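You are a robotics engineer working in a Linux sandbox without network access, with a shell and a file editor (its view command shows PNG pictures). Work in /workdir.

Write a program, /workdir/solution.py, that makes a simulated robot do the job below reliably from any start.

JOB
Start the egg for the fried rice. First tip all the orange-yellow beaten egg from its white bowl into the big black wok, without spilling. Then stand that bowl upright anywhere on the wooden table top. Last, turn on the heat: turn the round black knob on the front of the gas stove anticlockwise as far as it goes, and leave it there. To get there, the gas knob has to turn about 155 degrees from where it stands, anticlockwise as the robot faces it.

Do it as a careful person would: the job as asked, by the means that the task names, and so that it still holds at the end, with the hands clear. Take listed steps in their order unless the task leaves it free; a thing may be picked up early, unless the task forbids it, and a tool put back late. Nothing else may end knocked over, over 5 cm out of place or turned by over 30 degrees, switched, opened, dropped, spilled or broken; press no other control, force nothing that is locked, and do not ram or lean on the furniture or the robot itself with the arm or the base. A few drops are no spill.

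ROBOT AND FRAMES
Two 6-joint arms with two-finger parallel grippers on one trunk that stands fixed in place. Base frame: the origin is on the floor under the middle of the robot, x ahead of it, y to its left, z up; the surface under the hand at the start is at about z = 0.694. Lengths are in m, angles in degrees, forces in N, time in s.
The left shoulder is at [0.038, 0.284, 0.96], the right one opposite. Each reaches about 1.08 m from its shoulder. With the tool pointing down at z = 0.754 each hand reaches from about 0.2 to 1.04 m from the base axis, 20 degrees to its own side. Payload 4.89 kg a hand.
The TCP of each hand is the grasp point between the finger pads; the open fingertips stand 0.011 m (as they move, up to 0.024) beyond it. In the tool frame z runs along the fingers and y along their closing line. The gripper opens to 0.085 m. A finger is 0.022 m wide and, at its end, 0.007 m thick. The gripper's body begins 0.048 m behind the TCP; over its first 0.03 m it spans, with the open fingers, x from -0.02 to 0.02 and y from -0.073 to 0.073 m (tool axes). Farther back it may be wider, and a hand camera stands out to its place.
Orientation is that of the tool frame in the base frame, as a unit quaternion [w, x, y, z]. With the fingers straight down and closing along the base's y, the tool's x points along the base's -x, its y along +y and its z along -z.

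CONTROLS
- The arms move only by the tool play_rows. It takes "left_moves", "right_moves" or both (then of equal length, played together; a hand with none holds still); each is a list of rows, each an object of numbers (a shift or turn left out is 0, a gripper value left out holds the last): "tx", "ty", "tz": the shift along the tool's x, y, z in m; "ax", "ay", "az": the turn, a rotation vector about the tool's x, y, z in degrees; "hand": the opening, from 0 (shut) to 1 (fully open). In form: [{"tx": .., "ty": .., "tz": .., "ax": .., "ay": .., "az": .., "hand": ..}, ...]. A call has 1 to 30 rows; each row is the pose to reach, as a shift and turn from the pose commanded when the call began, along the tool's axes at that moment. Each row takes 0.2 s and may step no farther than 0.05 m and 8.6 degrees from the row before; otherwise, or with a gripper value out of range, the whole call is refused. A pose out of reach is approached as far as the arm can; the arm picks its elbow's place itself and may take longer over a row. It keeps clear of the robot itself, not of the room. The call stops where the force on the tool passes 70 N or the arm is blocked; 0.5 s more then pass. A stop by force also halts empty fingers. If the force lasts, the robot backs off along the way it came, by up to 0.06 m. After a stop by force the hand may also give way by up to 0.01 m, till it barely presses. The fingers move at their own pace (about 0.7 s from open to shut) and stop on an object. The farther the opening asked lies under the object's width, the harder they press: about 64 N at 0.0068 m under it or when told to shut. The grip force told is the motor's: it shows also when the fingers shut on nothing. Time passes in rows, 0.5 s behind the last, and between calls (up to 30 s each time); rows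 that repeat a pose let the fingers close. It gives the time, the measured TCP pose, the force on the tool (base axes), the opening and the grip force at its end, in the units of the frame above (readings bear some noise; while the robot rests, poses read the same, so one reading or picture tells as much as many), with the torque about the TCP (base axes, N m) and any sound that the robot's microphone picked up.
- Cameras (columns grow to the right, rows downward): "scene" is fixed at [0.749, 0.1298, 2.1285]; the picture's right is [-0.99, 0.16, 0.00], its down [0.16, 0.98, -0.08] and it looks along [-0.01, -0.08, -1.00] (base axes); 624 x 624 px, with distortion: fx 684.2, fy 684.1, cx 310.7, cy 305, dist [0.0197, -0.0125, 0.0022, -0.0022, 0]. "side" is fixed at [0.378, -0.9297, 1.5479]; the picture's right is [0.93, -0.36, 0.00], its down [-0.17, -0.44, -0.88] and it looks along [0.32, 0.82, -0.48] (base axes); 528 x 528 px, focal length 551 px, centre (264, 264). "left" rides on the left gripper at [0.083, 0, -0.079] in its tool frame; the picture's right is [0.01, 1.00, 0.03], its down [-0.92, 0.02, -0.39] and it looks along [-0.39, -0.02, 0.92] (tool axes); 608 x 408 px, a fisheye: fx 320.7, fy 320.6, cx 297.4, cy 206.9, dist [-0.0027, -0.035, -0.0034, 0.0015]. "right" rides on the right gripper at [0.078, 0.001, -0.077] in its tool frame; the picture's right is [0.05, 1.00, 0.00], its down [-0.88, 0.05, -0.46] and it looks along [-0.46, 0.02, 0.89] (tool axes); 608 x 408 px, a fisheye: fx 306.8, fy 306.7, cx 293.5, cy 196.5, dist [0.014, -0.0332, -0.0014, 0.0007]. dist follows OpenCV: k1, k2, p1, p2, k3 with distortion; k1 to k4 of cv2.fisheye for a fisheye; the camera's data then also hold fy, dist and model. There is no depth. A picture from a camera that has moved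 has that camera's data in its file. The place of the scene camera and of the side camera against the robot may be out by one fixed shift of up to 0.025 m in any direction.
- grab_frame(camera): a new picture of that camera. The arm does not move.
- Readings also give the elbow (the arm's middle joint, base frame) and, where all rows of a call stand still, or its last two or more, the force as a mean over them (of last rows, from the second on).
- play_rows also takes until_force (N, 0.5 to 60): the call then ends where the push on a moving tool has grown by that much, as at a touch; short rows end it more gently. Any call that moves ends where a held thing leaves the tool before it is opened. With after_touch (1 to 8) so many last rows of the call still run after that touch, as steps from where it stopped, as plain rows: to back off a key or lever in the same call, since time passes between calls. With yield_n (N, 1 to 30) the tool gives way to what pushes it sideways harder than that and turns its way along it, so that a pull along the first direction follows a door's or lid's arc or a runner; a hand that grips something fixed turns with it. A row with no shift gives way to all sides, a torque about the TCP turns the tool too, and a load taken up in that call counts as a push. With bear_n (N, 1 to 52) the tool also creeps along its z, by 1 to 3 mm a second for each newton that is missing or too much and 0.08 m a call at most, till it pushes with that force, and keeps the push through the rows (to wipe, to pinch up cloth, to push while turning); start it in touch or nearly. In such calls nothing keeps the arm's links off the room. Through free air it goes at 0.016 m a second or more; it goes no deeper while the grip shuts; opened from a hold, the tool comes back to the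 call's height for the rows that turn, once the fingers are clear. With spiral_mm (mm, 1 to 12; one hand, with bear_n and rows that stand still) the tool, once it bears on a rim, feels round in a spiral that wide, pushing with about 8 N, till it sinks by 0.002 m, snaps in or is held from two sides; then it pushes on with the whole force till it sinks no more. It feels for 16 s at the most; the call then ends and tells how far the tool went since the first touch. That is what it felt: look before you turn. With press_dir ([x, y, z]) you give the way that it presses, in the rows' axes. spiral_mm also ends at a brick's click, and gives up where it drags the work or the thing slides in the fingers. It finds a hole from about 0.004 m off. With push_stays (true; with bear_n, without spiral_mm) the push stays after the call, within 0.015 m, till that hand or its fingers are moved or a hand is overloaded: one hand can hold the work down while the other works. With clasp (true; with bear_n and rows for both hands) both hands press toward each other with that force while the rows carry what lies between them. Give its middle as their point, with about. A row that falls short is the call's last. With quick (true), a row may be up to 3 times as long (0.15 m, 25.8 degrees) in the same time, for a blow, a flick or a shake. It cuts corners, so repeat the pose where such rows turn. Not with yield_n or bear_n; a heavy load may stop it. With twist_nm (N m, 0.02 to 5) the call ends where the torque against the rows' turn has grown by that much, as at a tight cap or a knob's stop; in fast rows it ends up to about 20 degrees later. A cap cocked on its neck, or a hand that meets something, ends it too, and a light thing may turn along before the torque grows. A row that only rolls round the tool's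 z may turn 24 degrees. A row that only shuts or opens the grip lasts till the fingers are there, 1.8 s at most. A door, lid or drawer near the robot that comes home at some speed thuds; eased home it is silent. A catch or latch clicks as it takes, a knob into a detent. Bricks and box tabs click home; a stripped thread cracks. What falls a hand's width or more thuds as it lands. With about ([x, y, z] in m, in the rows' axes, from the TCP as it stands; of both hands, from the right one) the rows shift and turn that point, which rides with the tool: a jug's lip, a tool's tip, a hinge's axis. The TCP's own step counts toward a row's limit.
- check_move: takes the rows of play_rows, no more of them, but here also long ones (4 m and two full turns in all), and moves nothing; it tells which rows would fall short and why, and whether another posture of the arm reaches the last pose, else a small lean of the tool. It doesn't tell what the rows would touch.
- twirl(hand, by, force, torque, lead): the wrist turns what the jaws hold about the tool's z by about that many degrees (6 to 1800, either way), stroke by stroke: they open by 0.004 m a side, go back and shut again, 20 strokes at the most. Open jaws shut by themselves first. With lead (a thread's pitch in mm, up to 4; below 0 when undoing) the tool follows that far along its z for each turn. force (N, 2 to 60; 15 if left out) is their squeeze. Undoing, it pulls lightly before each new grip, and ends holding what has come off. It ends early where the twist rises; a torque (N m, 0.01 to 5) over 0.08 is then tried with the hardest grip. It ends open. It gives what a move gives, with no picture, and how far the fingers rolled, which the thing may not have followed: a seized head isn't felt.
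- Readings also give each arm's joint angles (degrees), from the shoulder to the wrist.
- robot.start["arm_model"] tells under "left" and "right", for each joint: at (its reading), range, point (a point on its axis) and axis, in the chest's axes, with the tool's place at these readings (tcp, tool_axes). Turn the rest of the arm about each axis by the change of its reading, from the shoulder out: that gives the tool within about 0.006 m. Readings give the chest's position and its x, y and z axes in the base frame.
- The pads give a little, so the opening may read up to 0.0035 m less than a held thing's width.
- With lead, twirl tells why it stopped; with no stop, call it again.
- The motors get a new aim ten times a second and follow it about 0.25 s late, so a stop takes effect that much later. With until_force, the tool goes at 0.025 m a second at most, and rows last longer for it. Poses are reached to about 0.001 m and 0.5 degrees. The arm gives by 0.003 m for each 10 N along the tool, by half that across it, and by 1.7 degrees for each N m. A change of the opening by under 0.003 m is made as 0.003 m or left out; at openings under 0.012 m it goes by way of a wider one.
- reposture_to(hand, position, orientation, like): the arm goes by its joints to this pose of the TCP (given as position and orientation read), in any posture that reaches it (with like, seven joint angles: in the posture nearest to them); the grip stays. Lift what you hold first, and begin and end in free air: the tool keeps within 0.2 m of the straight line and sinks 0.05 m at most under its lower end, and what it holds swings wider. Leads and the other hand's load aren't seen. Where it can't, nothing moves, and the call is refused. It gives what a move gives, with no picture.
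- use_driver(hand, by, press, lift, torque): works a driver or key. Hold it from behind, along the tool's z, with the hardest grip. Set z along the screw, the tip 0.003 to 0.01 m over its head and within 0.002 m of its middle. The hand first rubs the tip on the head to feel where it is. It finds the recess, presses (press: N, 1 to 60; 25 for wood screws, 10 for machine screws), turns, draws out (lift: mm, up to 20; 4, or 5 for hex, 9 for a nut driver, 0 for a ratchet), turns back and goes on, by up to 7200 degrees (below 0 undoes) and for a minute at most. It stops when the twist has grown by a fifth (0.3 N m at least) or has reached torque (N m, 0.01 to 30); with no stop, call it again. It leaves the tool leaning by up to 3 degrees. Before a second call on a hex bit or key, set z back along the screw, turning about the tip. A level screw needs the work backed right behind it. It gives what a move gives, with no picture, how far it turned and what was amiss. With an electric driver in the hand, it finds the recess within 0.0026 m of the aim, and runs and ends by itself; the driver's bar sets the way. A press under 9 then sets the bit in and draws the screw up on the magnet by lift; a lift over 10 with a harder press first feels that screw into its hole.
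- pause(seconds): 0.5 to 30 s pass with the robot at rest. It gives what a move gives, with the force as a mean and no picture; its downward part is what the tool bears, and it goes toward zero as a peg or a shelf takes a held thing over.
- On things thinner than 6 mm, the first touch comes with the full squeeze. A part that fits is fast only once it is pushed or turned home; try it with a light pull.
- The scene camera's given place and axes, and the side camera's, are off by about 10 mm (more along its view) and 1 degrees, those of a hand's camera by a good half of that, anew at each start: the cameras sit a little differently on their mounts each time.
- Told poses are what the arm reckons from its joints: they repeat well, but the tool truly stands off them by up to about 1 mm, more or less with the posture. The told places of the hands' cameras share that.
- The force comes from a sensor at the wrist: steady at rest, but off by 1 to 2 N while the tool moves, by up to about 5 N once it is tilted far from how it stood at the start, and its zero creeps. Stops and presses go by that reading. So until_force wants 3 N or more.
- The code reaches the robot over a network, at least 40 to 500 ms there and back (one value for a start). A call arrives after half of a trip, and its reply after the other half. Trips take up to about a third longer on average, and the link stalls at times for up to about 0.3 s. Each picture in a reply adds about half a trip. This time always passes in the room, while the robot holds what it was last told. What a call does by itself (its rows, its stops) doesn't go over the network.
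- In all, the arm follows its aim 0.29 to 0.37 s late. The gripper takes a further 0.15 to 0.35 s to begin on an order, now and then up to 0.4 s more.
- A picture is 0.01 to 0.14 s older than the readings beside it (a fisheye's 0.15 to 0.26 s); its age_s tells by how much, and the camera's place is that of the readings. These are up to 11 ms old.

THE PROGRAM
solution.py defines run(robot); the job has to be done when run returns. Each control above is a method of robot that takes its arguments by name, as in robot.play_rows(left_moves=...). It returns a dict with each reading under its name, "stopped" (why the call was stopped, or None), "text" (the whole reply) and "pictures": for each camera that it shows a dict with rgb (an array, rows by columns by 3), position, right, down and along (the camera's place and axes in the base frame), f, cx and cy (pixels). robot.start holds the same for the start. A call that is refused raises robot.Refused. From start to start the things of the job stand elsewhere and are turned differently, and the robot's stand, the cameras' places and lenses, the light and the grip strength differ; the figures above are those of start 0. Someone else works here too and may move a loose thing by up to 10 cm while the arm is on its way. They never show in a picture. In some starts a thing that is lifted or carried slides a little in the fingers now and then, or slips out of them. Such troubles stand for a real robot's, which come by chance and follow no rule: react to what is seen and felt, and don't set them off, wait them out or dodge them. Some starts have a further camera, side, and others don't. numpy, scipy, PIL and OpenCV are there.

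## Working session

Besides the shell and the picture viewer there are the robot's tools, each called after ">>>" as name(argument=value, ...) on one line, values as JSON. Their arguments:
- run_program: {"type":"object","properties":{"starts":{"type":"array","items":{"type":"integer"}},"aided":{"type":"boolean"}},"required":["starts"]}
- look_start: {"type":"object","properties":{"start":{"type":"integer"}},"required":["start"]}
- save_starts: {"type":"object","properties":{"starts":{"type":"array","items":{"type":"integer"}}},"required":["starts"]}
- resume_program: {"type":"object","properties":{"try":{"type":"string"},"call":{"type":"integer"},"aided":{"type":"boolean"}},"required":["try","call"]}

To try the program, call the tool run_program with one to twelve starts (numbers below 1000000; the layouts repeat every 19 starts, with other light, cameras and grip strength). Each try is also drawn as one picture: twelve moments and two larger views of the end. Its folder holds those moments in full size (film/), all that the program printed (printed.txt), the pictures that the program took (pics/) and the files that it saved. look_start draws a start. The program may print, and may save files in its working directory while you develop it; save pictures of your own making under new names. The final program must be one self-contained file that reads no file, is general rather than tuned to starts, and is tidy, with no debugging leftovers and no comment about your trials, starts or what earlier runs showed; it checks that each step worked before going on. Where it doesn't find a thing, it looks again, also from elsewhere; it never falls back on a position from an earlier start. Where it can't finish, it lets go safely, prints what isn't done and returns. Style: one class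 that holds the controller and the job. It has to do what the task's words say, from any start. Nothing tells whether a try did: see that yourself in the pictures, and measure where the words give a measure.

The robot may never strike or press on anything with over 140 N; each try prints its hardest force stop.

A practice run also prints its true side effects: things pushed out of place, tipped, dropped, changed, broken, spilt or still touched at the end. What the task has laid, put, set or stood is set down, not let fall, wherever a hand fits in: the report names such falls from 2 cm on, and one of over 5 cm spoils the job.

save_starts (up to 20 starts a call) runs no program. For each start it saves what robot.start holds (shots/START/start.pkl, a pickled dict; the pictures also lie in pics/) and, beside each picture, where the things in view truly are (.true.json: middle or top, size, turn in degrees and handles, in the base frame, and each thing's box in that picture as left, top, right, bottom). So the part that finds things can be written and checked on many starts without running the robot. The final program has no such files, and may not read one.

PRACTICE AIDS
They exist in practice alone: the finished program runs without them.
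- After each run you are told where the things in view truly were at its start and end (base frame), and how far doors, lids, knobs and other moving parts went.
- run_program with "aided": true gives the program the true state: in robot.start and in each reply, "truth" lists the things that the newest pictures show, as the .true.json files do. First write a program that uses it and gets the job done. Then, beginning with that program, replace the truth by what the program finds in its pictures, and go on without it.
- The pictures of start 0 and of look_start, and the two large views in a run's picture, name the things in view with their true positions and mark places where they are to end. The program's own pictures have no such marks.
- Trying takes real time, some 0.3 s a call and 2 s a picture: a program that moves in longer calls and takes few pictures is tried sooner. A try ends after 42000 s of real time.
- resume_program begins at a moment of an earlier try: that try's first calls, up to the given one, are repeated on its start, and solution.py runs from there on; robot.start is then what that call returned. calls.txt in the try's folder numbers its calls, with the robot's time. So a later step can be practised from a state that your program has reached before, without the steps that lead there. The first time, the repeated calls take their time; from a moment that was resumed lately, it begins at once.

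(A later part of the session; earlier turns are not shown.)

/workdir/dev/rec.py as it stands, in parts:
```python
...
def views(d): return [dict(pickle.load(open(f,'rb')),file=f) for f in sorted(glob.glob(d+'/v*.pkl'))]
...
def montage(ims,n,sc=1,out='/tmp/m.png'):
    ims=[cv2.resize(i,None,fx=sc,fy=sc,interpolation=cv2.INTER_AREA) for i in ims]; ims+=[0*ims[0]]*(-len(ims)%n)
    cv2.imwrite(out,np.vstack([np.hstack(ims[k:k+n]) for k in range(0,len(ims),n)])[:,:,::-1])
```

```bash
cd /workdir/dev && cat src/60_job.py; cat hook.py; cat mk.sh; cat ed.py
```

```text
    # ---------------------------------------------------------------- looking around

    def look_around(self):
        """Draw the hands back, and measure the table, the wok and the stove."""
        for hand in ("right", "left"):
            self.move(hand, [self.rest_pose(hand)])
        for lean in (10.0, 25.0, 0.0):
            self.views["scene"].append(self.snap("scene"))
            views = [views[-1] for views in self.views.values()]
            if self.guess_table(views) and (self.find_wok(views[2:]) or self.find_wok(views)):
                break
            for hand in self.arms:
                place, axes = self.rest_pose(hand)
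                self.move(hand, [(place + 0.004 * lean * AHEAD, self.turn(LEFT, -lean) @ axes)])
                self.views[hand].append(self.snap(hand))
        else:
            raise RuntimeError("the table with the wok was not found")
        self.survey_stove(self.hand)

    def survey_stove(self, hand):
        """Look at the stove from several sides, which also calibrates this hand's camera."""
        arm = self.arms[hand]
        for aside in (0.0, 20.0, -20.0):
            front = self.flat(self.wok.centre)
            front += self.table * UP - (self.wok.radius + 0.06) * self.unit(front)
            heading = self.heading(front - arm.base) + aside
            views = [self.look(hand, self.viewpoint(hand, front, distance, heading + arm.side * yaw,
                                                    slope, arm.side * spin), self.FULL_GAP)
                     for distance, yaw, slope, spin in self.STOVE_LOOKS]
            if self.guess_table(views) and self.calibrate(hand):
                self.calibrate_scene(self.hand)
                self.find_wok(self.views["scene"][-1:])
                if self.find_stove(views):
                    return
        raise RuntimeError("the stove was not found")

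    def look_at_bowl(self, looks):
        heading = self.heading(self.table_axes()[:, 1])
        return [self.look(self.hand, self.viewpoint(self.hand, self.bowl.centre, distance,
                                                    heading + yaw, slope, spin), self.FULL_GAP)
                for distance, yaw, slope, spin in looks]

    def find_bowl(self):
        """Find the bowl by the egg in it, and measure it from close by."""
        for rank in (0, 0, 1, 0, 2):
            self.park(self.hand)
            self.wait(0.5)
            places = self.find_egg([self.snap(camera) for camera in self.views])
            if len(places) <= rank:
                continue
            radius = self.BOWL_RADIUS * self.stove.size
            centre = self.flat(places[rank]) + (self.table + radius) * UP
            self.bowl = SimpleNamespace(centre=centre, home=centre, radius=radius)
            views = self.look_at_bowl(self.BOWL_LOOKS)
            self.calibrate(self.hand)
            centre, radius, score = self.fit_rim(views, centre, radius, 0.032)
            self.bowl = SimpleNamespace(centre=centre, home=centre, radius=radius,
                                        height=centre[2] - self.table)
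            if score > 0.4 and self.egg_share(views[-1]) > 0.85:
                self.chart_table(self.views[self.hand][-10:] + [self.snap("scene")])
                return
        raise RuntimeError("no bowl with egg in it was found")

    def check_bowl(self):
        """See that the bowl stands upright near where it was left. Tells whether it is empty."""
        for look, reach in zip(self.BOWL_LOOKS[::-1], (0.02, 0.12, 0.24)):
            views = self.look_at_bowl([look]) + [self.snap("scene")]
            centre, _, score = self.fit_rim(views, self.bowl.centre, self.bowl.radius, reach, True)
            if score > 0.35:
                self.bowl.centre = self.bowl.home = centre
                if reach > 0.02:
                    views = self.look_at_bowl(self.BOWL_LOOKS[-1:])
                return self.egg_share(views[0]) < 0.3
        raise RuntimeError("the bowl is not seen standing upright on the table")

    # ---------------------------------------------------------------- the egg and the bowl

    def rise(self, height, **options):
        place, axes = self.pose(self.hand)
        self.move(self.hand, [(place + height * UP, axes)], **options)

    def holds_bowl(self):
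        return self.held is not None and 0.0015 < self.gap(self.hand) < 0.012

    def check_hold(self):
        """See that the bowl is still in the fingers, and how it sits there."""
        if not self.holds_bowl():
            raise RuntimeError("the bowl is not in the fingers")
        self.snap(self.hand)

    def take_bowl(self):
        """Pinch the bowl's wall above the egg, and lift it."""
        hand, bowl, bearing = self.hand, self.bowl, self.plan_pinch()
        place, axes = self.pinch_pose(bearing)
        view = self.look(hand, (place + 0.06 * UP, axes), self.PINCH_GAP)
        centre, _, score = self.fit_rim([view], bowl.centre, bowl.radius, 0.012, True)
        if score < 0.28 or np.linalg.norm(centre - bowl.centre) > 0.006:
            raise RuntimeError("the bowl is no longer where it was seen")
        bowl.centre = centre
        if self.play(hand, [self.pinch_pose(bearing)], speed=0.025, until_force=5):
            raise RuntimeError("the fingers met something on their way to the rim")
        self.set_gap(hand, 0.0)
        place, axes = self.pose(hand)
        self.held = SimpleNamespace(centre=(bowl.centre - place) @ axes, axis=UP @ axes)
        self.check_hold()
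        self.rise(0.07, speed=0.04)
        self.check_hold()

    def pour_egg(self):
        """Carry the bowl over the wok, tip it until it has run dry, and right it there."""
        self.find_wok([self.snap("scene")])
        plan = self.plan_pour(self.bowl_in(self.pose(self.hand))[1])
        tilts = np.linspace(0.0, self.POUR_TILT, 26)
        poses = list(zip(*self.pour_poses(plan, tilts)))
        self.move(self.hand, self.plan_carry(self.pose(self.hand), poses[0]), speed=0.1, spin=30.0)
        self.check_hold()
        poses = list(zip(*self.pour_poses(plan, tilts)))
        self.poured = True
        self.move(self.hand, poses, speed=0.08, spin=18.0)
        self.wait(self.DRAIN_TIME)
        self.shake_bowl()
        self.check_hold()
        self.move(self.hand, poses[::-1], speed=0.12, spin=30.0)
        self.wait(self.DRIP_TIME)
        self.check_hold()

    def shake_bowl(self):
        """Bob the tipped bowl up and down: the last of the egg clings to its lip."""
        stroke = self.SHAKE_STROKE * UP @ self.pose(self.hand)[1]
        rows = [dict(zip(("tx", "ty", "tz"), (share * stroke).tolist())) for share in (1, 0) * 15]
        for _ in range(2):
            self.state = self.robot.play_rows(**{self.hand + "_moves": rows}, quick=True)
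            if self.state["stopped"]:
                raise RuntimeError(f"the shaking ended early: {self.state['stopped']}")

    def stand_bowl(self):
        """Lower the bowl onto bare wood until the table bears it, and open the fingers."""
        hand = self.hand
        for _ in range(3):
            place, axes = self.plan_stand()
            path = [(place + 0.07 * UP, axes)]
            if self.bowl_in(self.pose(hand))[0][2] > self.wok.centre[2]:
                path = self.plan_carry(path[0], self.pose(hand))[::-1]
            self.move(hand, path, speed=0.12, spin=35.0)
            self.check_hold()
            centre, heading = self.bowl_in(self.pose(hand))
            centre[2] = self.table + self.bowl.height
            place, axes = self.carry_pose(centre, heading)
            touched = (self.play(hand, [(place + 0.012 * UP, axes)], speed=0.025, until_force=4)
                       or self.play(hand, [(place - 0.015 * UP, axes)], speed=0.006, until_force=3))
            if not self.holds_bowl():
                raise RuntimeError("the bowl is not in the fingers")
            if touched and self.pose(hand)[0][2] < place[2] + 0.012:
                self.release_bowl()
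                return
            self.chart.clear = np.minimum(
                self.chart.clear, np.linalg.norm(self.flat(self.chart.points - centre), axis=-1))
            self.move(hand, [(place + 0.07 * UP, axes)], speed=0.06)
        raise RuntimeError("the bowl found no footing on the table")

    def release_bowl(self):
        """Open the fingers a little and draw them up, noting where the bowl is left."""
        if self.held:
            self.bowl.centre = (self.flat(self.bowl_in(self.pose(self.hand))[0])
                                + (self.table + self.bowl.height) * UP)
            self.held = None
            self.set_gap(self.hand, self.PINCH_GAP)
        if self.room(self.pose(self.hand)[0]) < 0.12:
            self.rise(0.07, speed=0.06)

    def empty_bowl(self):
        """Pour, and stand the bowl. One that has moved, slipped or kept egg is taken anew."""
        for _ in range(6):
            if not self.poured:
                self.find_bowl()
            try:
                self.take_bowl()
                self.pour_egg()
                self.stand_bowl()
            except RuntimeError as trouble:
                print(f"Starting over with the bowl: {trouble}.")
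                self.free_hand()
            if self.poured and self.check_bowl():
                self.park(self.hand)
                return
        raise RuntimeError("the egg is still in the bowl")

    def free_hand(self):
        if self.holds_bowl():
            self.stand_bowl()
        elif self.bowl:
            self.release_bowl()

    # ---------------------------------------------------------------- the knob

    def read_knob(self, hand):
        """Look at the knob from between the fingers: refine its place, and tell its angle."""
        for roll, back in ((0.0, 0.04), (20.0, 0.055), (-20.0, 0.07)):
            view = self.look(hand, self.knob_pose(roll, back), 0.06)
            knob, angle, score = self.fit_pointer(view)
            if score > 0.3:
                self.stove.knob = knob
                return angle
        raise RuntimeError("the knob's mark was not found")

    def stroke_knob(self, hand, first, angle, torque):
        """Grip the bar by its sides or its ends, as the wrist allows, and turn it some way.

        Tells whether the knob resisted with this torque.
        """
        quarters, rest = divmod(angle - first + 12.0, 90.0)
        roll, last = first + rest - 12.0, first + 90.0
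        width = self.stove.size * (self.BAR_LENGTH if quarters % 2 else self.BAR_WIDTH)
        self.move(hand, [self.knob_pose(roll, 0.025)], gap=width + 0.02)
        try:
            if self.play(hand, [self.knob_pose(roll)], speed=0.02, until_force=5):
                raise RuntimeError("the fingers met something on their way to the knob")
            self.set_gap(hand, width - 0.003)
            slow = np.clip(roll + self.KNOB_TRAVEL - 8.0 - angle, roll, last)
            for start, end, spin in ((roll, slow, 14.0), (slow, last, 4.0)):
                poses = [self.knob_pose(step) for step in np.linspace(start, end, 20)[1:]]
                if end > start and self.play(hand, poses, spin=spin, twist_nm=torque):
                    return True
            return False
        finally:
            self.set_gap(hand, width + 0.02)
            place, axes = self.pose(hand)
            self.move(hand, [(place + 0.03 * self.stove.out, axes)], speed=0.05)

    def turn_knob(self):
        """Turn the knob, stroke by stroke, until it is both seen and felt to be at its stop."""
        hand, first = self.plan_knob()
        self.survey_stove(hand)
        angle, torque = self.read_knob(hand), 0.4
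        for _ in range(8):
            resisted = self.stroke_knob(hand, first, angle, torque)
            angle = self.read_knob(hand)
            if resisted and angle > self.KNOB_TRAVEL:
                self.park(hand)
                return
            if resisted:
                torque = min(torque + 0.2, 1.0)
        raise RuntimeError(f"the knob went no farther than {angle:.0f} degrees")

    # ---------------------------------------------------------------- the job

    def work(self):
        steps = [(self.look_around, "looking over the table"),
                 (self.empty_bowl, "pouring the egg and standing the bowl"),
                 (self.turn_knob, "turning on the heat")]
        try:
            while steps:
                steps[0][0]()
                steps.pop(0)
            print("The egg is in the wok, the bowl stands on the table, and the knob is at its stop.")
        except (RuntimeError, self.robot.Refused) as trouble:
            print(f"Stopped, as {trouble}. Not done: {'; '.join(name for _, name in steps)}.")
            self.withdraw()

    def withdraw(self):
        """Put down what is held and take the hands away, as far as that can be done safely."""
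        try:
            self.free_hand()
            for hand in self.arms if self.wok else ():
                self.park(hand)
        except (RuntimeError, self.robot.Refused) as trouble:
            print(f"The hands stay where they are, as {trouble}.")


def run(robot):
    EggCook(robot).work()


import pickle,functools
np.set_printoptions(suppress=True,linewidth=200,precision=4)
class Dev(EggCook):
    def __init__(s,robot):
        s.count=0; s.truth={}; s.stack=['start']; s.mounts=s.table=s.held=s.bowl=s.stove=s.wok=None; super().__init__(robot)
    def view(s,reply,camera):
        v=super().view(reply,camera)
        for t in reply.get('truth') or []: s.truth[t['name']]=t
        st={k:(vars(getattr(s,k)) if getattr(s,k) else None) for k in('held','bowl','stove','wok')}
        pickle.dump(dict(v,truth=dict(s.truth),tag='/'.join(s.stack[1:]) or 'start',t=s.state['t'],mounts=s.mounts,table=s.table,st=st),open(f'v{s.count:02d}_{camera}.pkl','wb')); s.count+=1
        return v
    def say(s,*a): print(f"{s.state['t']:6.1f} v{s.count:02d}",*a,file=open('log.txt','a'))
    def show(s,h): return f"F{s.force(h).round(1)} T{np.round(s.state[h+'_ft_torque'],2)} gap {s.gap(h)} {s.state[h+'_finger_force']} q{np.delete(np.round(s.state[h+'_joint angles']),2)}"
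    def extra(s): return [x for x in s.state['text'].split('\n') if x and not x.startswith(('left','right','chest','t:','truth','stopped'))]
    def play(s,hand,poses,**k):
        r=super().play(hand,poses,**k)
        if r or s.extra() or 'twist_nm' in k: s.say('  play',s.stack[-1],r,s.extra(),s.show(hand))
        return r
    def set_gap(s,hand,gap):
        super().set_gap(hand,gap); s.say('  gap',round(gap,4),s.show(hand),s.extra())
def wrap(name,log):
    f=getattr(EggCook,name,None)
    if f is None: return
    def g(s,*a,**k):
        s.stack.append(name)
        try:
            r=f(s,*a,**k); s.say(name,*log(s,r,a)); return r
        except RuntimeError as e: s.say(name,'RAISED',e); raise
        finally: s.stack.pop()
    setattr(Dev,name,g)
tb=lambda s:[v for k,v in s.truth.get('white egg bowl',{}).items() if k in('centre','yaw','tilt')] or ''
rr=lambda s,r,a:[r]
for n,l in dict(survey_stove=lambda s,r,a:[round(s.table,4),'wok',s.wok.centre,round(s.wok.radius,3),'knob',s.stove.knob,round(s.stove.size,3),round(s.heading(s.stove.out),1)],
  find_bowl=lambda s,r,a:[s.bowl.centre,round(s.bowl.radius,4),round(s.bowl.height,4),tb(s)],fit_rim=lambda s,r,a:[r[0],round(r[1],4),round(r[2],2)],egg_share=rr,check_bowl=rr,plan_pinch=rr,
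  plan_pour=lambda s,r,a:[np.round(r,2)],plan_stand=lambda s,r,a:[s.bowl_in(r)[0],round(s.bowl_in(r)[1]),round(s.margin(s.hand,*r),3)],plan_carry=lambda s,r,a:[round(s.path_margin(s.hand,r),3)],plan_knob=rr,
  check_hold=lambda s,r,a:[s.show(s.hand),tb(s)],fit_pointer=lambda s,r,a:[((r[0]-s.stove.knob)@s.table_axes()*1e3).round(1),round(r[1],1),round(r[2],2),s.truth.get('gas knob',{}).get('now','')],
  fit_held=lambda s,r,a:[r],take_bowl=lambda s,r,a:[],pour_egg=lambda s,r,a:[],stand_bowl=lambda s,r,a:[],stroke_knob=rr).items(): wrap(n,l)
def run(robot):
    Dev(robot).work()
cd /workdir/dev; cat src/*.py hook.py > ../solution.py; python -c "import ast;ast.parse(open('/workdir/solution.py').read())"
import glob
def sub(old,new):
    hits=[f for f in glob.glob('/workdir/dev/src/*.py') if old in open(f).read()]
    assert len(hits)==1 and open(hits[0]).read().count(old)==1,(old,hits)
    s=open(hits[0]).read(); open(hits[0],'w').write(s.replace(old,new))
def method(name,new):
    import re
    for f in glob.glob('/workdir/dev/src/*.py'):
        s=open(f).read(); m=re.search(r'(    @staticmethod\n)?    def %s\(.*?(?=\n    def |\n    @|\n    # ----|\n\ndef |\Z)'%name,s,re.S)
        if m:
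            end=m.end()==len(s)
            open(f,'w').write(s[:m.start()]+(new.strip('\n')+'\n'+('\n' if end else '') if new else '')+s[m.end()+(0 if new else 1):]); return
    raise KeyError(name)
```

```bash
cd /workdir/dev && cat rec.py t6.py t5.py; ls ../runs; ls ../runs/014_*4* | head -120
```

```text
from tplan import *
import re,os
np.set_printoptions(suppress=True,linewidth=220,precision=3)
mm=lambda x:np.round(np.array(x)*1000,1)
def views(d): return [dict(pickle.load(open(f,'rb')),file=f) for f in sorted(glob.glob(d+'/v*.pkl'))]
_r=Fake(shot(0)[0])
def cook(v):
    c=EggCook(_r); c.mounts=v['mounts']; c.table=v['table']
    for k,x in v['st'].items(): setattr(c,k,SimpleNamespace(**x) if x else None)
    return c
def draw(c,v,im,P,col):
    for x,y in zip(*c.project(v,P)): cv2.circle(im,(int(round(x)),int(round(y))),1,col,-1)
def montage(ims,n,sc=1,out='/tmp/m.png'):
    ims=[cv2.resize(i,None,fx=sc,fy=sc,interpolation=cv2.INTER_AREA) for i in ims]; ims+=[0*ims[0]]*(-len(ims)%n)
    cv2.imwrite(out,np.vstack([np.hstack(ims[k:k+n]) for k in range(0,len(ims),n)])[:,:,::-1])
from rec import *
for d in sys.argv[1:]:
    V=views(d); out=[]
    for v in V:
        if v['tag'].endswith('check_hold') and v['camera']=='left' and v['truth']:
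            c=cook(v); P,R=v['tool']; b=v['truth']['white egg bowl']
            if not out: A=c.frame(c.held.axis,AHEAD); x0=(b['centre']-P)@R
            out.append('%d:%s'%(v['t'],np.round(1e3*((b['centre']-P)@R-x0)@A).astype(int)))
    print(d[8:],*out)
for d in sys.argv[1:]:
    V=views(d)
    for k in (12,24):
      v=V[k]
      if v['tag']!='find_bowl': continue
      c=cook(V[k+1]); spokes=c.bowl.radius*c.ring(36); rim=c.sample(v,c.lab(v),c.bowl.centre+.93*spokes[None])
      disc=c.bowl.centre-.7*c.bowl.height*UP+.5*np.sqrt(np.linspace(.02,1,20))[:,None,None]*spokes
      x=(c.sample(v,c.lab(v),disc)-np.median(rim[0],axis=0)).reshape(-1,3); print(d[8:],k,np.percentile(x,[10,50,90],axis=0).T.round().tolist())
from rec import *
ims=[]; rng=np.random.default_rng(1)
for d in sys.argv[1:]:
    for v in views(d):
        if not v['tag'].endswith('check_hold') or v['camera']!='left': continue
        c=cook(v); t=time.time(); ce,ax,sc=c.fit_held(v); t=time.time()-t; P,R=v['tool']; b=v['truth'].get('white egg bowl'); dbg=c.dbg
        Q=c.turn(LEFT,rng.uniform(-25,25))@c.turn(AHEAD,rng.uniform(-6,6)); c.held=SimpleNamespace(centre=Q@(c.held.centre+rng.uniform(0,.01)*c.held.axis),axis=Q@c.held.axis); c2,a2,s2=c.fit_held(v)
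        print(v['file'][8:-9],dbg[0]*[1,1,1,1000],'%.2f (%.2f)'%(sc,dbg[1][0]),'tilt %.1f'%np.degrees(np.arccos((R@ax)[2])),*([b['tilt'],'err',mm(P+R@(ce-ax*c.bowl.height/2)-b['centre'])] if b else []),'| pert',mm(c2-ce),'%.1f %.2f'%(np.degrees(np.linalg.norm(a2-ax)),s2))
        im=v['rgb'].copy(); draw(c,v,im,P+(ce+c.bowl.radius*c.ring(40)@c.frame(ax,AHEAD).T)@R.T,(0,255,0)); ims.append(im[60:,230:])
print(t); montage(ims[-26:],7,.7)
002_start0
004_start0
005_start2
006_start0
006_start2
006_start5
006_start9
007_start2
008_start13
008_start3
009_start0
009_start10
009_start11
009_start15
009_start17
009_start23
009_start24
009_start30
009_start5
009_start8
010_start0
010_start5
011_start0
011_start5
012_start5
013_start5
014_start1
014_start12
014_start13
014_start14
014_start16
014_start18
014_start21
014_start22
014_start28
014_start4
014_start6
014_start7
../runs/014_start14:
calls.txt
film
film.png
log.txt
pics
printed.txt
solution.py
v00_left.pkl
v01_right.pkl
v02_scene.pkl
v03_scene.pkl
v04_left.pkl
v05_left.pkl
v06_left.pkl
v07_left.pkl
v08_right.pkl
v09_scene.pkl
v10_left.pkl
v11_left.pkl
v12_left.pkl
v13_scene.pkl
v14_left.pkl
v15_left.pkl
v16_left.pkl
v17_scene.pkl
v18_left.pkl
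v19_left.pkl
v20_left.pkl
v21_left.pkl
v22_left.pkl
v23_scene.pkl
v24_right.pkl
v25_right.pkl
v26_right.pkl
v27_right.pkl
v28_right.pkl
v29_right.pkl
v30_right.pkl

../runs/014_start4:
calls.txt
film
film.png
log.txt
pics
printed.txt
solution.py
v00_left.pkl
v01_right.pkl
v02_scene.pkl
v03_scene.pkl
v04_left.pkl
v05_left.pkl
v06_left.pkl
v07_left.pkl
v08_right.pkl
v09_scene.pkl
v10_left.pkl
v11_left.pkl
v12_left.pkl
v13_scene.pkl
v14_left.pkl
v15_left.pkl
v16_left.pkl
v17_scene.pkl
v18_left.pkl
v19_left.pkl
v20_left.pkl
v21_left.pkl
v22_left.pkl
v23_left.pkl
v24_left.pkl
v25_left.pkl
v26_left.pkl
v27_left.pkl
v28_left.pkl
v29_left.pkl
```

```bash
cd /workdir/dev && python t6.py ../runs/014_* 2>&1 | head -12 | cut -c1-260; cat ../runs/014_start12/log.txt | cut -c1-230
```

```text
014_start1 50:[0 0 0] 53:[ 0  1 -1] 65:[ 1  1 -1] 97:[ 2  1 -2] 107:[0 1 0] 116:[ 0  1 -1]
014_start12 51:[0 0 0] 54:[ 0  1 -2] 64:[ 0  1 -2] 95:[-2 -1  2] 105:[-1  0 -3] 111:[-1  1 -3]
014_start13 51:[0 0 0] 54:[ 0  1 -1] 61:[0 0 0] 93:[-1  0  1] 102:[-3  0 -2] 109:[-2  0 -1]
014_start14 54:[0 0 0] 58:[ 1  1 -1] 68:[ 0  0 -1] 100:[1 1 0] 110:[ 1  1 -1] 117:[ 0  1 -1]
014_start16 52:[0 0 0] 56:[ 0  1 -2] 66:[ 0  1 -2] 97:[ 1  0 -2] 107:[ 0  1 -2] 114:[ 1  1 -2]
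014_start18
014_start21 51:[0 0 0] 54:[ 0  1 -2] 65:[ 0  1 -3] 95:[-1  0 -1] 105:[ 0  1 -2] 113:[ 0  1 -1]
014_start22 48:[0 0 0] 51:[ 1  1 -1] 62:[ 1  1 -1] 91:[-1  0  1] 100:[ 0  1 -1] 108:[ 0  1 -1]
014_start28 49:[0 0 0] 52:[ 0  0 -1] 61:[-1  1 -2] 92:[ 0  0 -1] 102:[ 0  0 -2] 109:[ 0  0 -2]
014_start4 46:[0 0 0] 49:[ 0  0 -1] 58:[ 1  0 -1] 88:[-5  0 -3] 98:[-6 -1 -8] 104:[ -6  -2 -12] 112:[ -5  -1 -22] 120:[ -3  -3 -21] 128:[ -2  -3 -20] 135:[ -1  -2 -21] 144:[ -2   0 -25] 152:[ -2  -2 -24] 162:[ -1  -3 -21] 173:[ -1  -3 -21]
014_start6 51:[0 0 0] 54:[ 0  0 -2] 63:[ 0  0 -2] 93:[-2 -1 -1] 103:[-2  0 -2] 110:[-3  2 -7]
014_start7 108:[0 0 0] 111:[-1  0 -4] 121:[-1  0 -4] 152:[-5 -1 -4] 162:[-6 -1 -4] 169:[-6 -2 -4]
  19.1 v07 survey_stove 0.6996 wok [ 0.9606 -0.0825  0.9295] 0.219 knob [ 0.7088 -0.1226  0.7432] 1.033 174.4
  39.7 v13 fit_rim [0.5433 0.2428 0.7571] 0.0589 0.78
  39.7 v13 egg_share 0.9458333333333333
  39.7 v14 find_bowl [0.5433 0.2428 0.7571] 0.0589 0.057 [[0.542, 0.243, 0.729], -34.0, 0]
  39.7 v14 plan_pinch -100.0
  45.8 v15 fit_rim [0.5443 0.2439 0.7571] 0.0589 0.77
  51.7 v15   gap 0.0 F[-0.4 -0.5  1.3] T[ 0.01 -0.11 -0.02] gap 0.0047 30.3 q[ 17.  35. 134. 196. 102.   2.] []
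  51.7 v16 check_hold F[-0.4 -0.5  1.3] T[ 0.01 -0.11 -0.02] gap 0.0047 30.3 q[ 17.  35. 134. 196. 102.   2.] [[0.542, 0.242, 0.729], -34.0, 0]
  54.9 v17 check_hold F[-0.8 -0.6 -3. ] T[-0.06 -0.1   0.03] gap 0.0047 30.2 q[ 17.  22. 134. 184. 102.   2.] [[0.542, 0.241, 0.796], -34.0, 2]
  54.9 v17 take_bowl
  54.9 v18 plan_pour [173.33 247.5   50.     0.09   0.03]
  54.9 v18 plan_carry 0.047
  64.6 v19 check_hold F[-1.5  0.  -2.7] T[-0.12 -0.14  0.01] gap 0.0047 30.7 q[ 31.  55.  38. 121. 102.   1.] [[0.848, -0.091, 0.981], -49.0, 2]
  95.1 v20 check_hold F[-2.5  0.7 -4.4] T[-0.06 -0.16  0.15] gap 0.0047 30.1 q[ 10.  64.  64. 241.  62. 117.] [[0.876, -0.025, 1.049], 33.0, 125]
 105.0 v21 check_hold F[-0.9 -0.4 -1.7] T[-0.02 -0.08  0.04] gap 0.0047 30.3 q[ 31.  55.  38. 121. 102.   1.] [[0.849, -0.091, 0.98], -49.0, 2]
 105.0 v21 pour_egg
 105.0 v21 plan_stand [0.572  0.222  0.7571] -180 0.061
 105.0 v21 plan_carry 0.054
 111.6 v22 check_hold F[-0.6 -0.5 -2. ] T[-0.03 -0.08  0.04] gap 0.0047 30.3 q[ 17.  24. 132. 185.  99.  -6.] [[0.57, 0.219, 0.796], -42.0, 2]
 118.7 v22   play stand_bowl stopped in row 13 (left hand): the force on the tool changed by as much as was asked; the commanded pose now lies on the row's line, as far along as the tool got [] F[-0.8 -0.5 -0.7] T[ 0.03 -0.08  0.0
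 120.6 v22   gap 0.03 F[-1.1 -0.4 -0.4] T[ 0.05 -0.17  0.03] gap 0.0301 0.0 q[ 17.  35. 131. 195.  98.  -5.] []
 123.0 v22 stand_bowl
 126.7 v24 fit_rim [0.5708 0.2199 0.7571] 0.0589 0.61
 126.7 v24 egg_share 0.0
 126.7 v24 check_bowl True
 130.6 v24 plan_knob ('right', -45)
 144.5 v27 survey_stove 0.6998 wok [ 0.9621 -0.0823  0.9293] 0.219 knob [ 0.7058 -0.1216  0.7432] 1.028 174.4
 150.4 v28 fit_pointer [0.  0.8 0.2] -0.2 0.72 0.0
 157.1 v28   gap 0.0052 F[-0.4 -4.4  0.2] T[0.48 0.03 0.36] gap 0.0084 19.5 q[ 19.  47. 106. 185. 103.  21.] []
 163.7 v28   play stroke_knob None [] F[ 0.4 -3.7  1.8] T[0.68 0.36 0.26] gap 0.0084 20.5 q[ 31.  56.  89. 156. 144.  16.]
 166.5 v28   gap 0.0282 F[ 1.1 -4.9  2.7] T[0.6  0.31 0.3 ] gap 0.0279 0.0 q[ 31.  56.  89. 156. 144.  16.] []
 168.4 v28 stroke_knob False
 172.1 v29 fit_pointer [0.  0.3 0. ] 44.8 0.69 44.4
 179.7 v29   gap 0.0309 F[-0.5 -3.8 -0.4] T[ 0.37 -0.05  0.29] gap 0.0341 19.4 q[  4.  56. 113. 218.  61.  37.] []
 190.0 v29   play stroke_knob None [] F[ 1.1 -4.7  2.5] T[0.67 0.49 0.23] gap 0.0341 18.9 q[ 31.  57.  89. 157. 144.  16.]
 191.8 v29   gap 0.0539 F[ 1.2 -4.5  3.2] T[0.61 0.36 0.26] gap 0.0536 0.0 q[ 31.  57.  89. 157. 144.  16.] []
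 193.7 v29 stroke_knob False
 197.4 v30 fit_pointer [-0.   0.4  0.7] 135.1 0.72 134.7
 205.4 v30   gap 0.0052 F[-1.4 -4.4 -2.4] T[0.33 0.03 0.29] gap 0.0084 19.9 q[  4.  55. 113. 217.  62.  38.] []
 208.0 v30   play stroke_knob None [] F[ -3.3  -5.3 -11.8] T[0.39 0.2  0.32] gap 0.0084 19.7 q[  8.  51. 114. 208.  73.  31.]
 223.1 v30   play stroke_knob stopped in row 25 (right hand): the held thing left the tool; the commanded pose is now the measured one [] F[ 0.1 -3.7  0.7] T[0.41 0.09 0.34] gap 0.0031 0.0 q[ 21.  47. 104. 182. 109.  20.]
 225.5 v30   gap 0.0282 F[-0.2 -4.2  0.9] T[0.49 0.1  0.4 ] gap 0.0285 0.0 q[ 21.  47. 104. 182. 109.  20.] []
 227.4 v30 stroke_knob True
 230.1 v31 fit_pointer [-0.   0.5  2. ] 160.2 0.69 160.0
```

```bash
cd /workdir/dev && cat > t8.py <<'E'
from rec import *
ims=[]
for d in sys.argv[1:]:
    n=0
    for v in views(d):
        if not v['tag'].endswith('check_hold') or v['camera']!='left': continue
        if n<6: ims.append(v['rgb'][:,150:].copy())
        n+=1
montage(ims,6,.62)
E
python t8.py ../runs/014_start{4,6,7,13}
```

```text
(no output)
```

View /tmp/m.png

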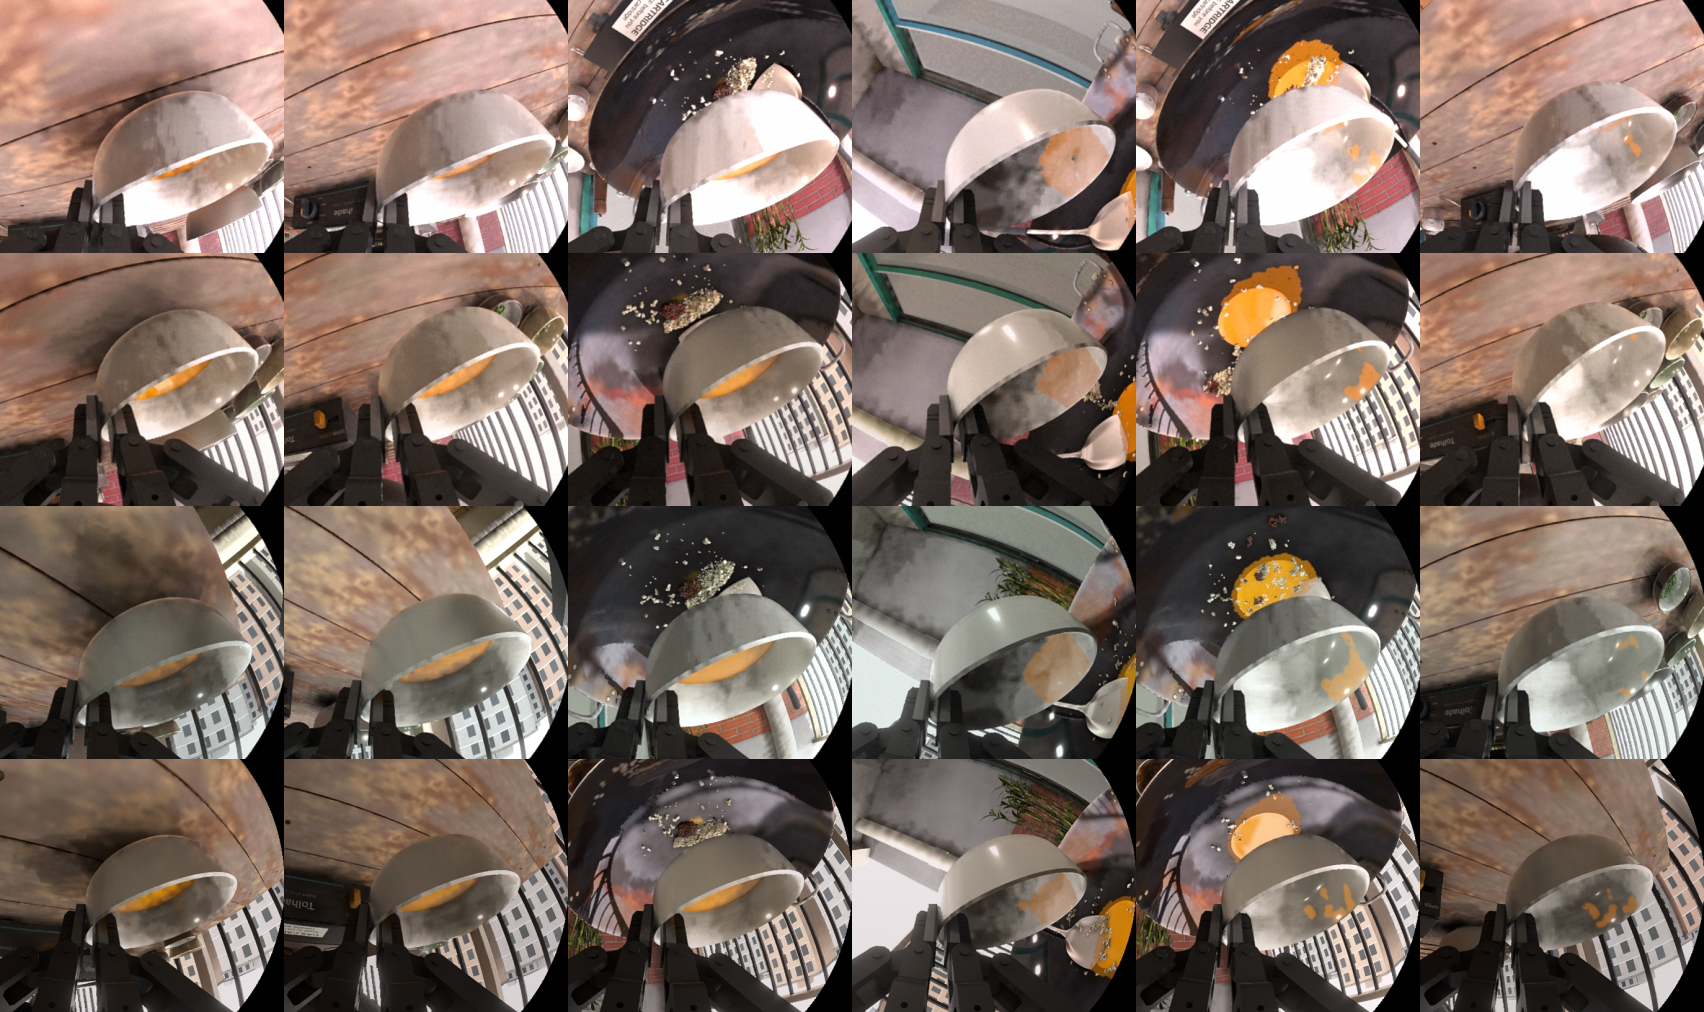

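```bash
cd /workdir/dev && for s in 1 6 7 13 14 16 21 22 28; do echo == $s; sed -n '/plan_knob/,$p' ../runs/014_start$s/log.txt | grep -v survey | tail -7 | sed 's/stopped in row/row/; s/; the commanded pose.*\[\] F/ F/; s/(right hand)//; s/q\[.*//' | cut -c1-170 | grep -v "stroke_knob [TF]"; done; tail -12 ../runs/014_start12/calls.txt | cut -c1-200
```

```text
== 1
 200.3 v30 fit_pointer [ 0.  -0.7  0.4] 135.7 0.71 135.0
 208.9 v30   gap 0.0053 F[-0.7  1.5  1.6] T[-0.31  0.14 -0.25] gap 0.0087 16.3 
 211.1 v30   play stroke_knob None [] F[-1.2  0.6 -2.8] T[-0.26  0.19 -0.12] gap 0.0087 15.8 
 216.3 v30   play stroke_knob row 22 : the torque grew by the amount asked F[-4.3 -2.1 -4.5] T[ 0.13  0.07 -0.19] gap 0.0087 16.3 
 219.3 v30   gap 0.0283 F[-0.5  0.2  1.2] T[-0.04  0.   -0.08] gap 0.0285 0.1 
 224.3 v31 fit_pointer [-0.   0.2  0.3] 159.4 0.65 160.0
== 6
 191.2 v30 fit_pointer [-0.   0.1  0.7] 135.1 0.76 134.7
 198.4 v30   gap 0.0055 F[-0.2  0.1 -1.4] T[ 0.12 -0.13 -0.04] gap 0.0088 24.8 
 200.5 v30   play stroke_knob None [] F[-2.9 -0.6 -6.6] T[ 0.07 -0.14 -0.06] gap 0.0088 24.8 
 205.5 v30   play stroke_knob row 22 : the torque grew by the amount asked F[-3.6 -2.  -5.4] T[0.21 0.07 0.04] gap 0.0088 19.9 
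 207.6 v30   gap 0.0285 F[-0.1  0.1 -0.8] T[ 0.04 -0.07 -0.01] gap 0.0284 0.0 
 212.6 v31 fit_pointer [-0.  -0.4  0. ] 160.2 0.69 160.0
== 7
 266.3 v49 fit_pointer [ 0.  -0.   0.4] 134.5 0.67 134.7
 273.3 v49   gap 0.0061 F[-3.1  4.9  6. ] T[-0.49  0.1  -0.07] gap 0.0092 51.1 
 275.5 v49   play stroke_knob None [] F[1.3 5.4 5.9] T[-0.23  0.11  0.  ] gap 0.0092 50.9 
 280.3 v49   play stroke_knob row 21 : the torque grew by the amount asked F[-0.5  2.9  3.5] T[-0.37  0.2  -0.31] gap 0.0092 51.1 
 282.1 v49   gap 0.0291 F[-0.4  1.8  2.2] T[-0.33  0.11 -0.22] gap 0.0288 0.0 
 287.1 v50 fit_pointer [-0.   0.1  0.2] 159.8 0.68 159.6
== 13
 192.9 v30 fit_pointer [ 0.  -0.   0.2] 134.8 0.7 134.9
 200.4 v30   gap 0.005 F[-2.6  1.1 -0.4] T[-0.09 -0.12 -0.2 ] gap 0.0084 65.7 
 202.6 v30   play stroke_knob None [] F[-2.4  0.9 -0.8] T[-0.02 -0.08 -0.08] gap 0.0084 65.5 
 207.3 v30   play stroke_knob row 21 (left hand): the torque grew by the amount asked F[-1.5 -0.3 -1.3] T[ 0.11  0.   -0.1 ] gap 0.0084 65.0 
 209.2 v30   gap 0.028 F[-0.6 -0.1  0.2] T[ 0.03  0.   -0.06] gap 0.0277 0.2 
 214.3 v31 fit_pointer [-0.   0.2  0.1] 160.0 0.63 159.8
== 14
 203.3 v30 fit_pointer [0.  0.1 0.6] 136.0 0.63 135.0
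 211.7 v30   gap 0.0052 F[-0.7 -0.3 -0.4] T[ 0.13  0.03 -0.09] gap 0.0084 18.7 
 213.8 v30   play stroke_knob None [] F[-2.6 -3.3 -0.6] T[ 0.11  0.08 -0.03] gap 0.0084 18.9 
 219.8 v30   play stroke_knob row 23 : the torque grew by the amount asked F[-1.4 -1.9 -1.9] T[ 0.35 -0.08 -0.02] gap 0.0089 19.5 
 221.7 v30   gap 0.0282 F[-0.5 -0.7 -0.9] T[ 0.12 -0.11  0.01] gap 0.0284 0.1 
 227.0 v31 fit_pointer [-0.   0.1  0.2] 159.6 0.62 160.0
== 16
 197.6 v30 fit_pointer [ 0.  -0.5  0.5] 134.3 0.58 134.7
 206.2 v30   gap 0.0053 F[-1.2 -2.4 -1.3] T[ 0.25 -0.17 -0.08] gap 0.0089 17.1 
 208.4 v30   play stroke_knob None [] F[-1.5 -2.9 -3.4] T[0.26 0.18 0.01] gap 0.0089 17.2 
 219.3 v30   play stroke_knob row 13 : the torque grew by the amount asked F[-3.1 -4.9 -6.2] T[ 0.58  0.06 -0.02] gap 0.0132 27.7 
 222.4 v30   gap 0.0283 F[ 0.2 -0.2 -1.5] T[ 0.06 -0.09 -0.06] gap 0.0284 0.0 
 227.2 v31 fit_pointer [-0.   0.4 -0.1] 160.1 0.62 160.0
== 21
 196.7 v30 fit_pointer [-0.  -0.6  0.8] 135.6 0.65 134.9
 203.9 v30   gap 0.0053 F[1.  0.2 1.2] T[-0.11  0.22  0.01] gap 0.0083 26.6 
 206.4 v30   play stroke_knob None [] F[4.  0.9 0.3] T[0.08 0.31 0.02] gap 0.0083 25.9 
 211.9 v30   play stroke_knob row 23 : the torque grew by the amount asked F[0.9 0.  0. ] T[ 0.14  0.06 -0.13] gap 0.0086 21.7 
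 213.8 v30   gap 0.0283 F[0.8 0.5 1. ] T[-0.08  0.16 -0.05] gap 0.0284 0.1 
 218.8 v31 fit_pointer [ 0.   0.3 -0. ] 161.1 0.7 160.0
== 22
 188.6 v30 fit_pointer [-0.  -0.1  0.4] 133.9 0.73 134.0
 195.2 v30   gap 0.0051 F[-2.7  4.1 -0.1] T[-0.22 -0.41 -0.47] gap 0.0085 22.5 
 197.2 v30   play stroke_knob None [] F[-1.9  3.5  2. ] T[-0.12 -0.45 -0.31] gap 0.0085 22.6 
 202.6 v30   play stroke_knob row 22 : the torque grew by the amount asked F[-1.4  2.5 -1.5] T[ 0.07 -0.47 -0.26] gap 0.0088 22.3 
 204.4 v30   gap 0.0281 F[-1.6  1.9 -2.3] T[-0.17 -0.39 -0.2 ] gap 0.028 0.1 
 209.2 v31 fit_pointer [0.  0.2 0.3] 161.1 0.68 160.0
== 28
 189.1 v30 fit_pointer [-0.  -0.1  0.7] 135.3 0.57 135.1
 197.7 v30   gap 0.0053 F[-2.5 -2.6 -4.6] T[ 0.14 -0.21 -0.01] gap 0.0084 23.3 
 199.8 v30   play stroke_knob None [] F[ 1.4 -3.6 -4.3] T[ 0.1  -0.05  0.13] gap 0.0084 22.9 
 204.8 v30   play stroke_knob row 22 : the torque grew by the amount asked F[-0.1 -2.9 -4.3] T[0.19 0.17 0.12] gap 0.0088 22.9 
 207.5 v30   gap 0.0283 F[-0.3 -1.3 -0.9] T[ 0.15 -0.09  0.11] gap 0.028 0.2 
 212.4 v31 fit_pointer [ 0.   1.8 -0. ] 160.6 0.61 160.0
91 200.1 s play_rows
92 202.6 s play_rows
93 205.4 s play_rows
94 208.0 s play_rows
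95 215.6 s play_rows
96 223.1 s play_rows
97 225.5 s play_rows
98 227.4 s play_rows
99 228.9 s play_rows
100 230.1 s pause
101 230.3 s grab_frame
102 234.3 s play_rows
```

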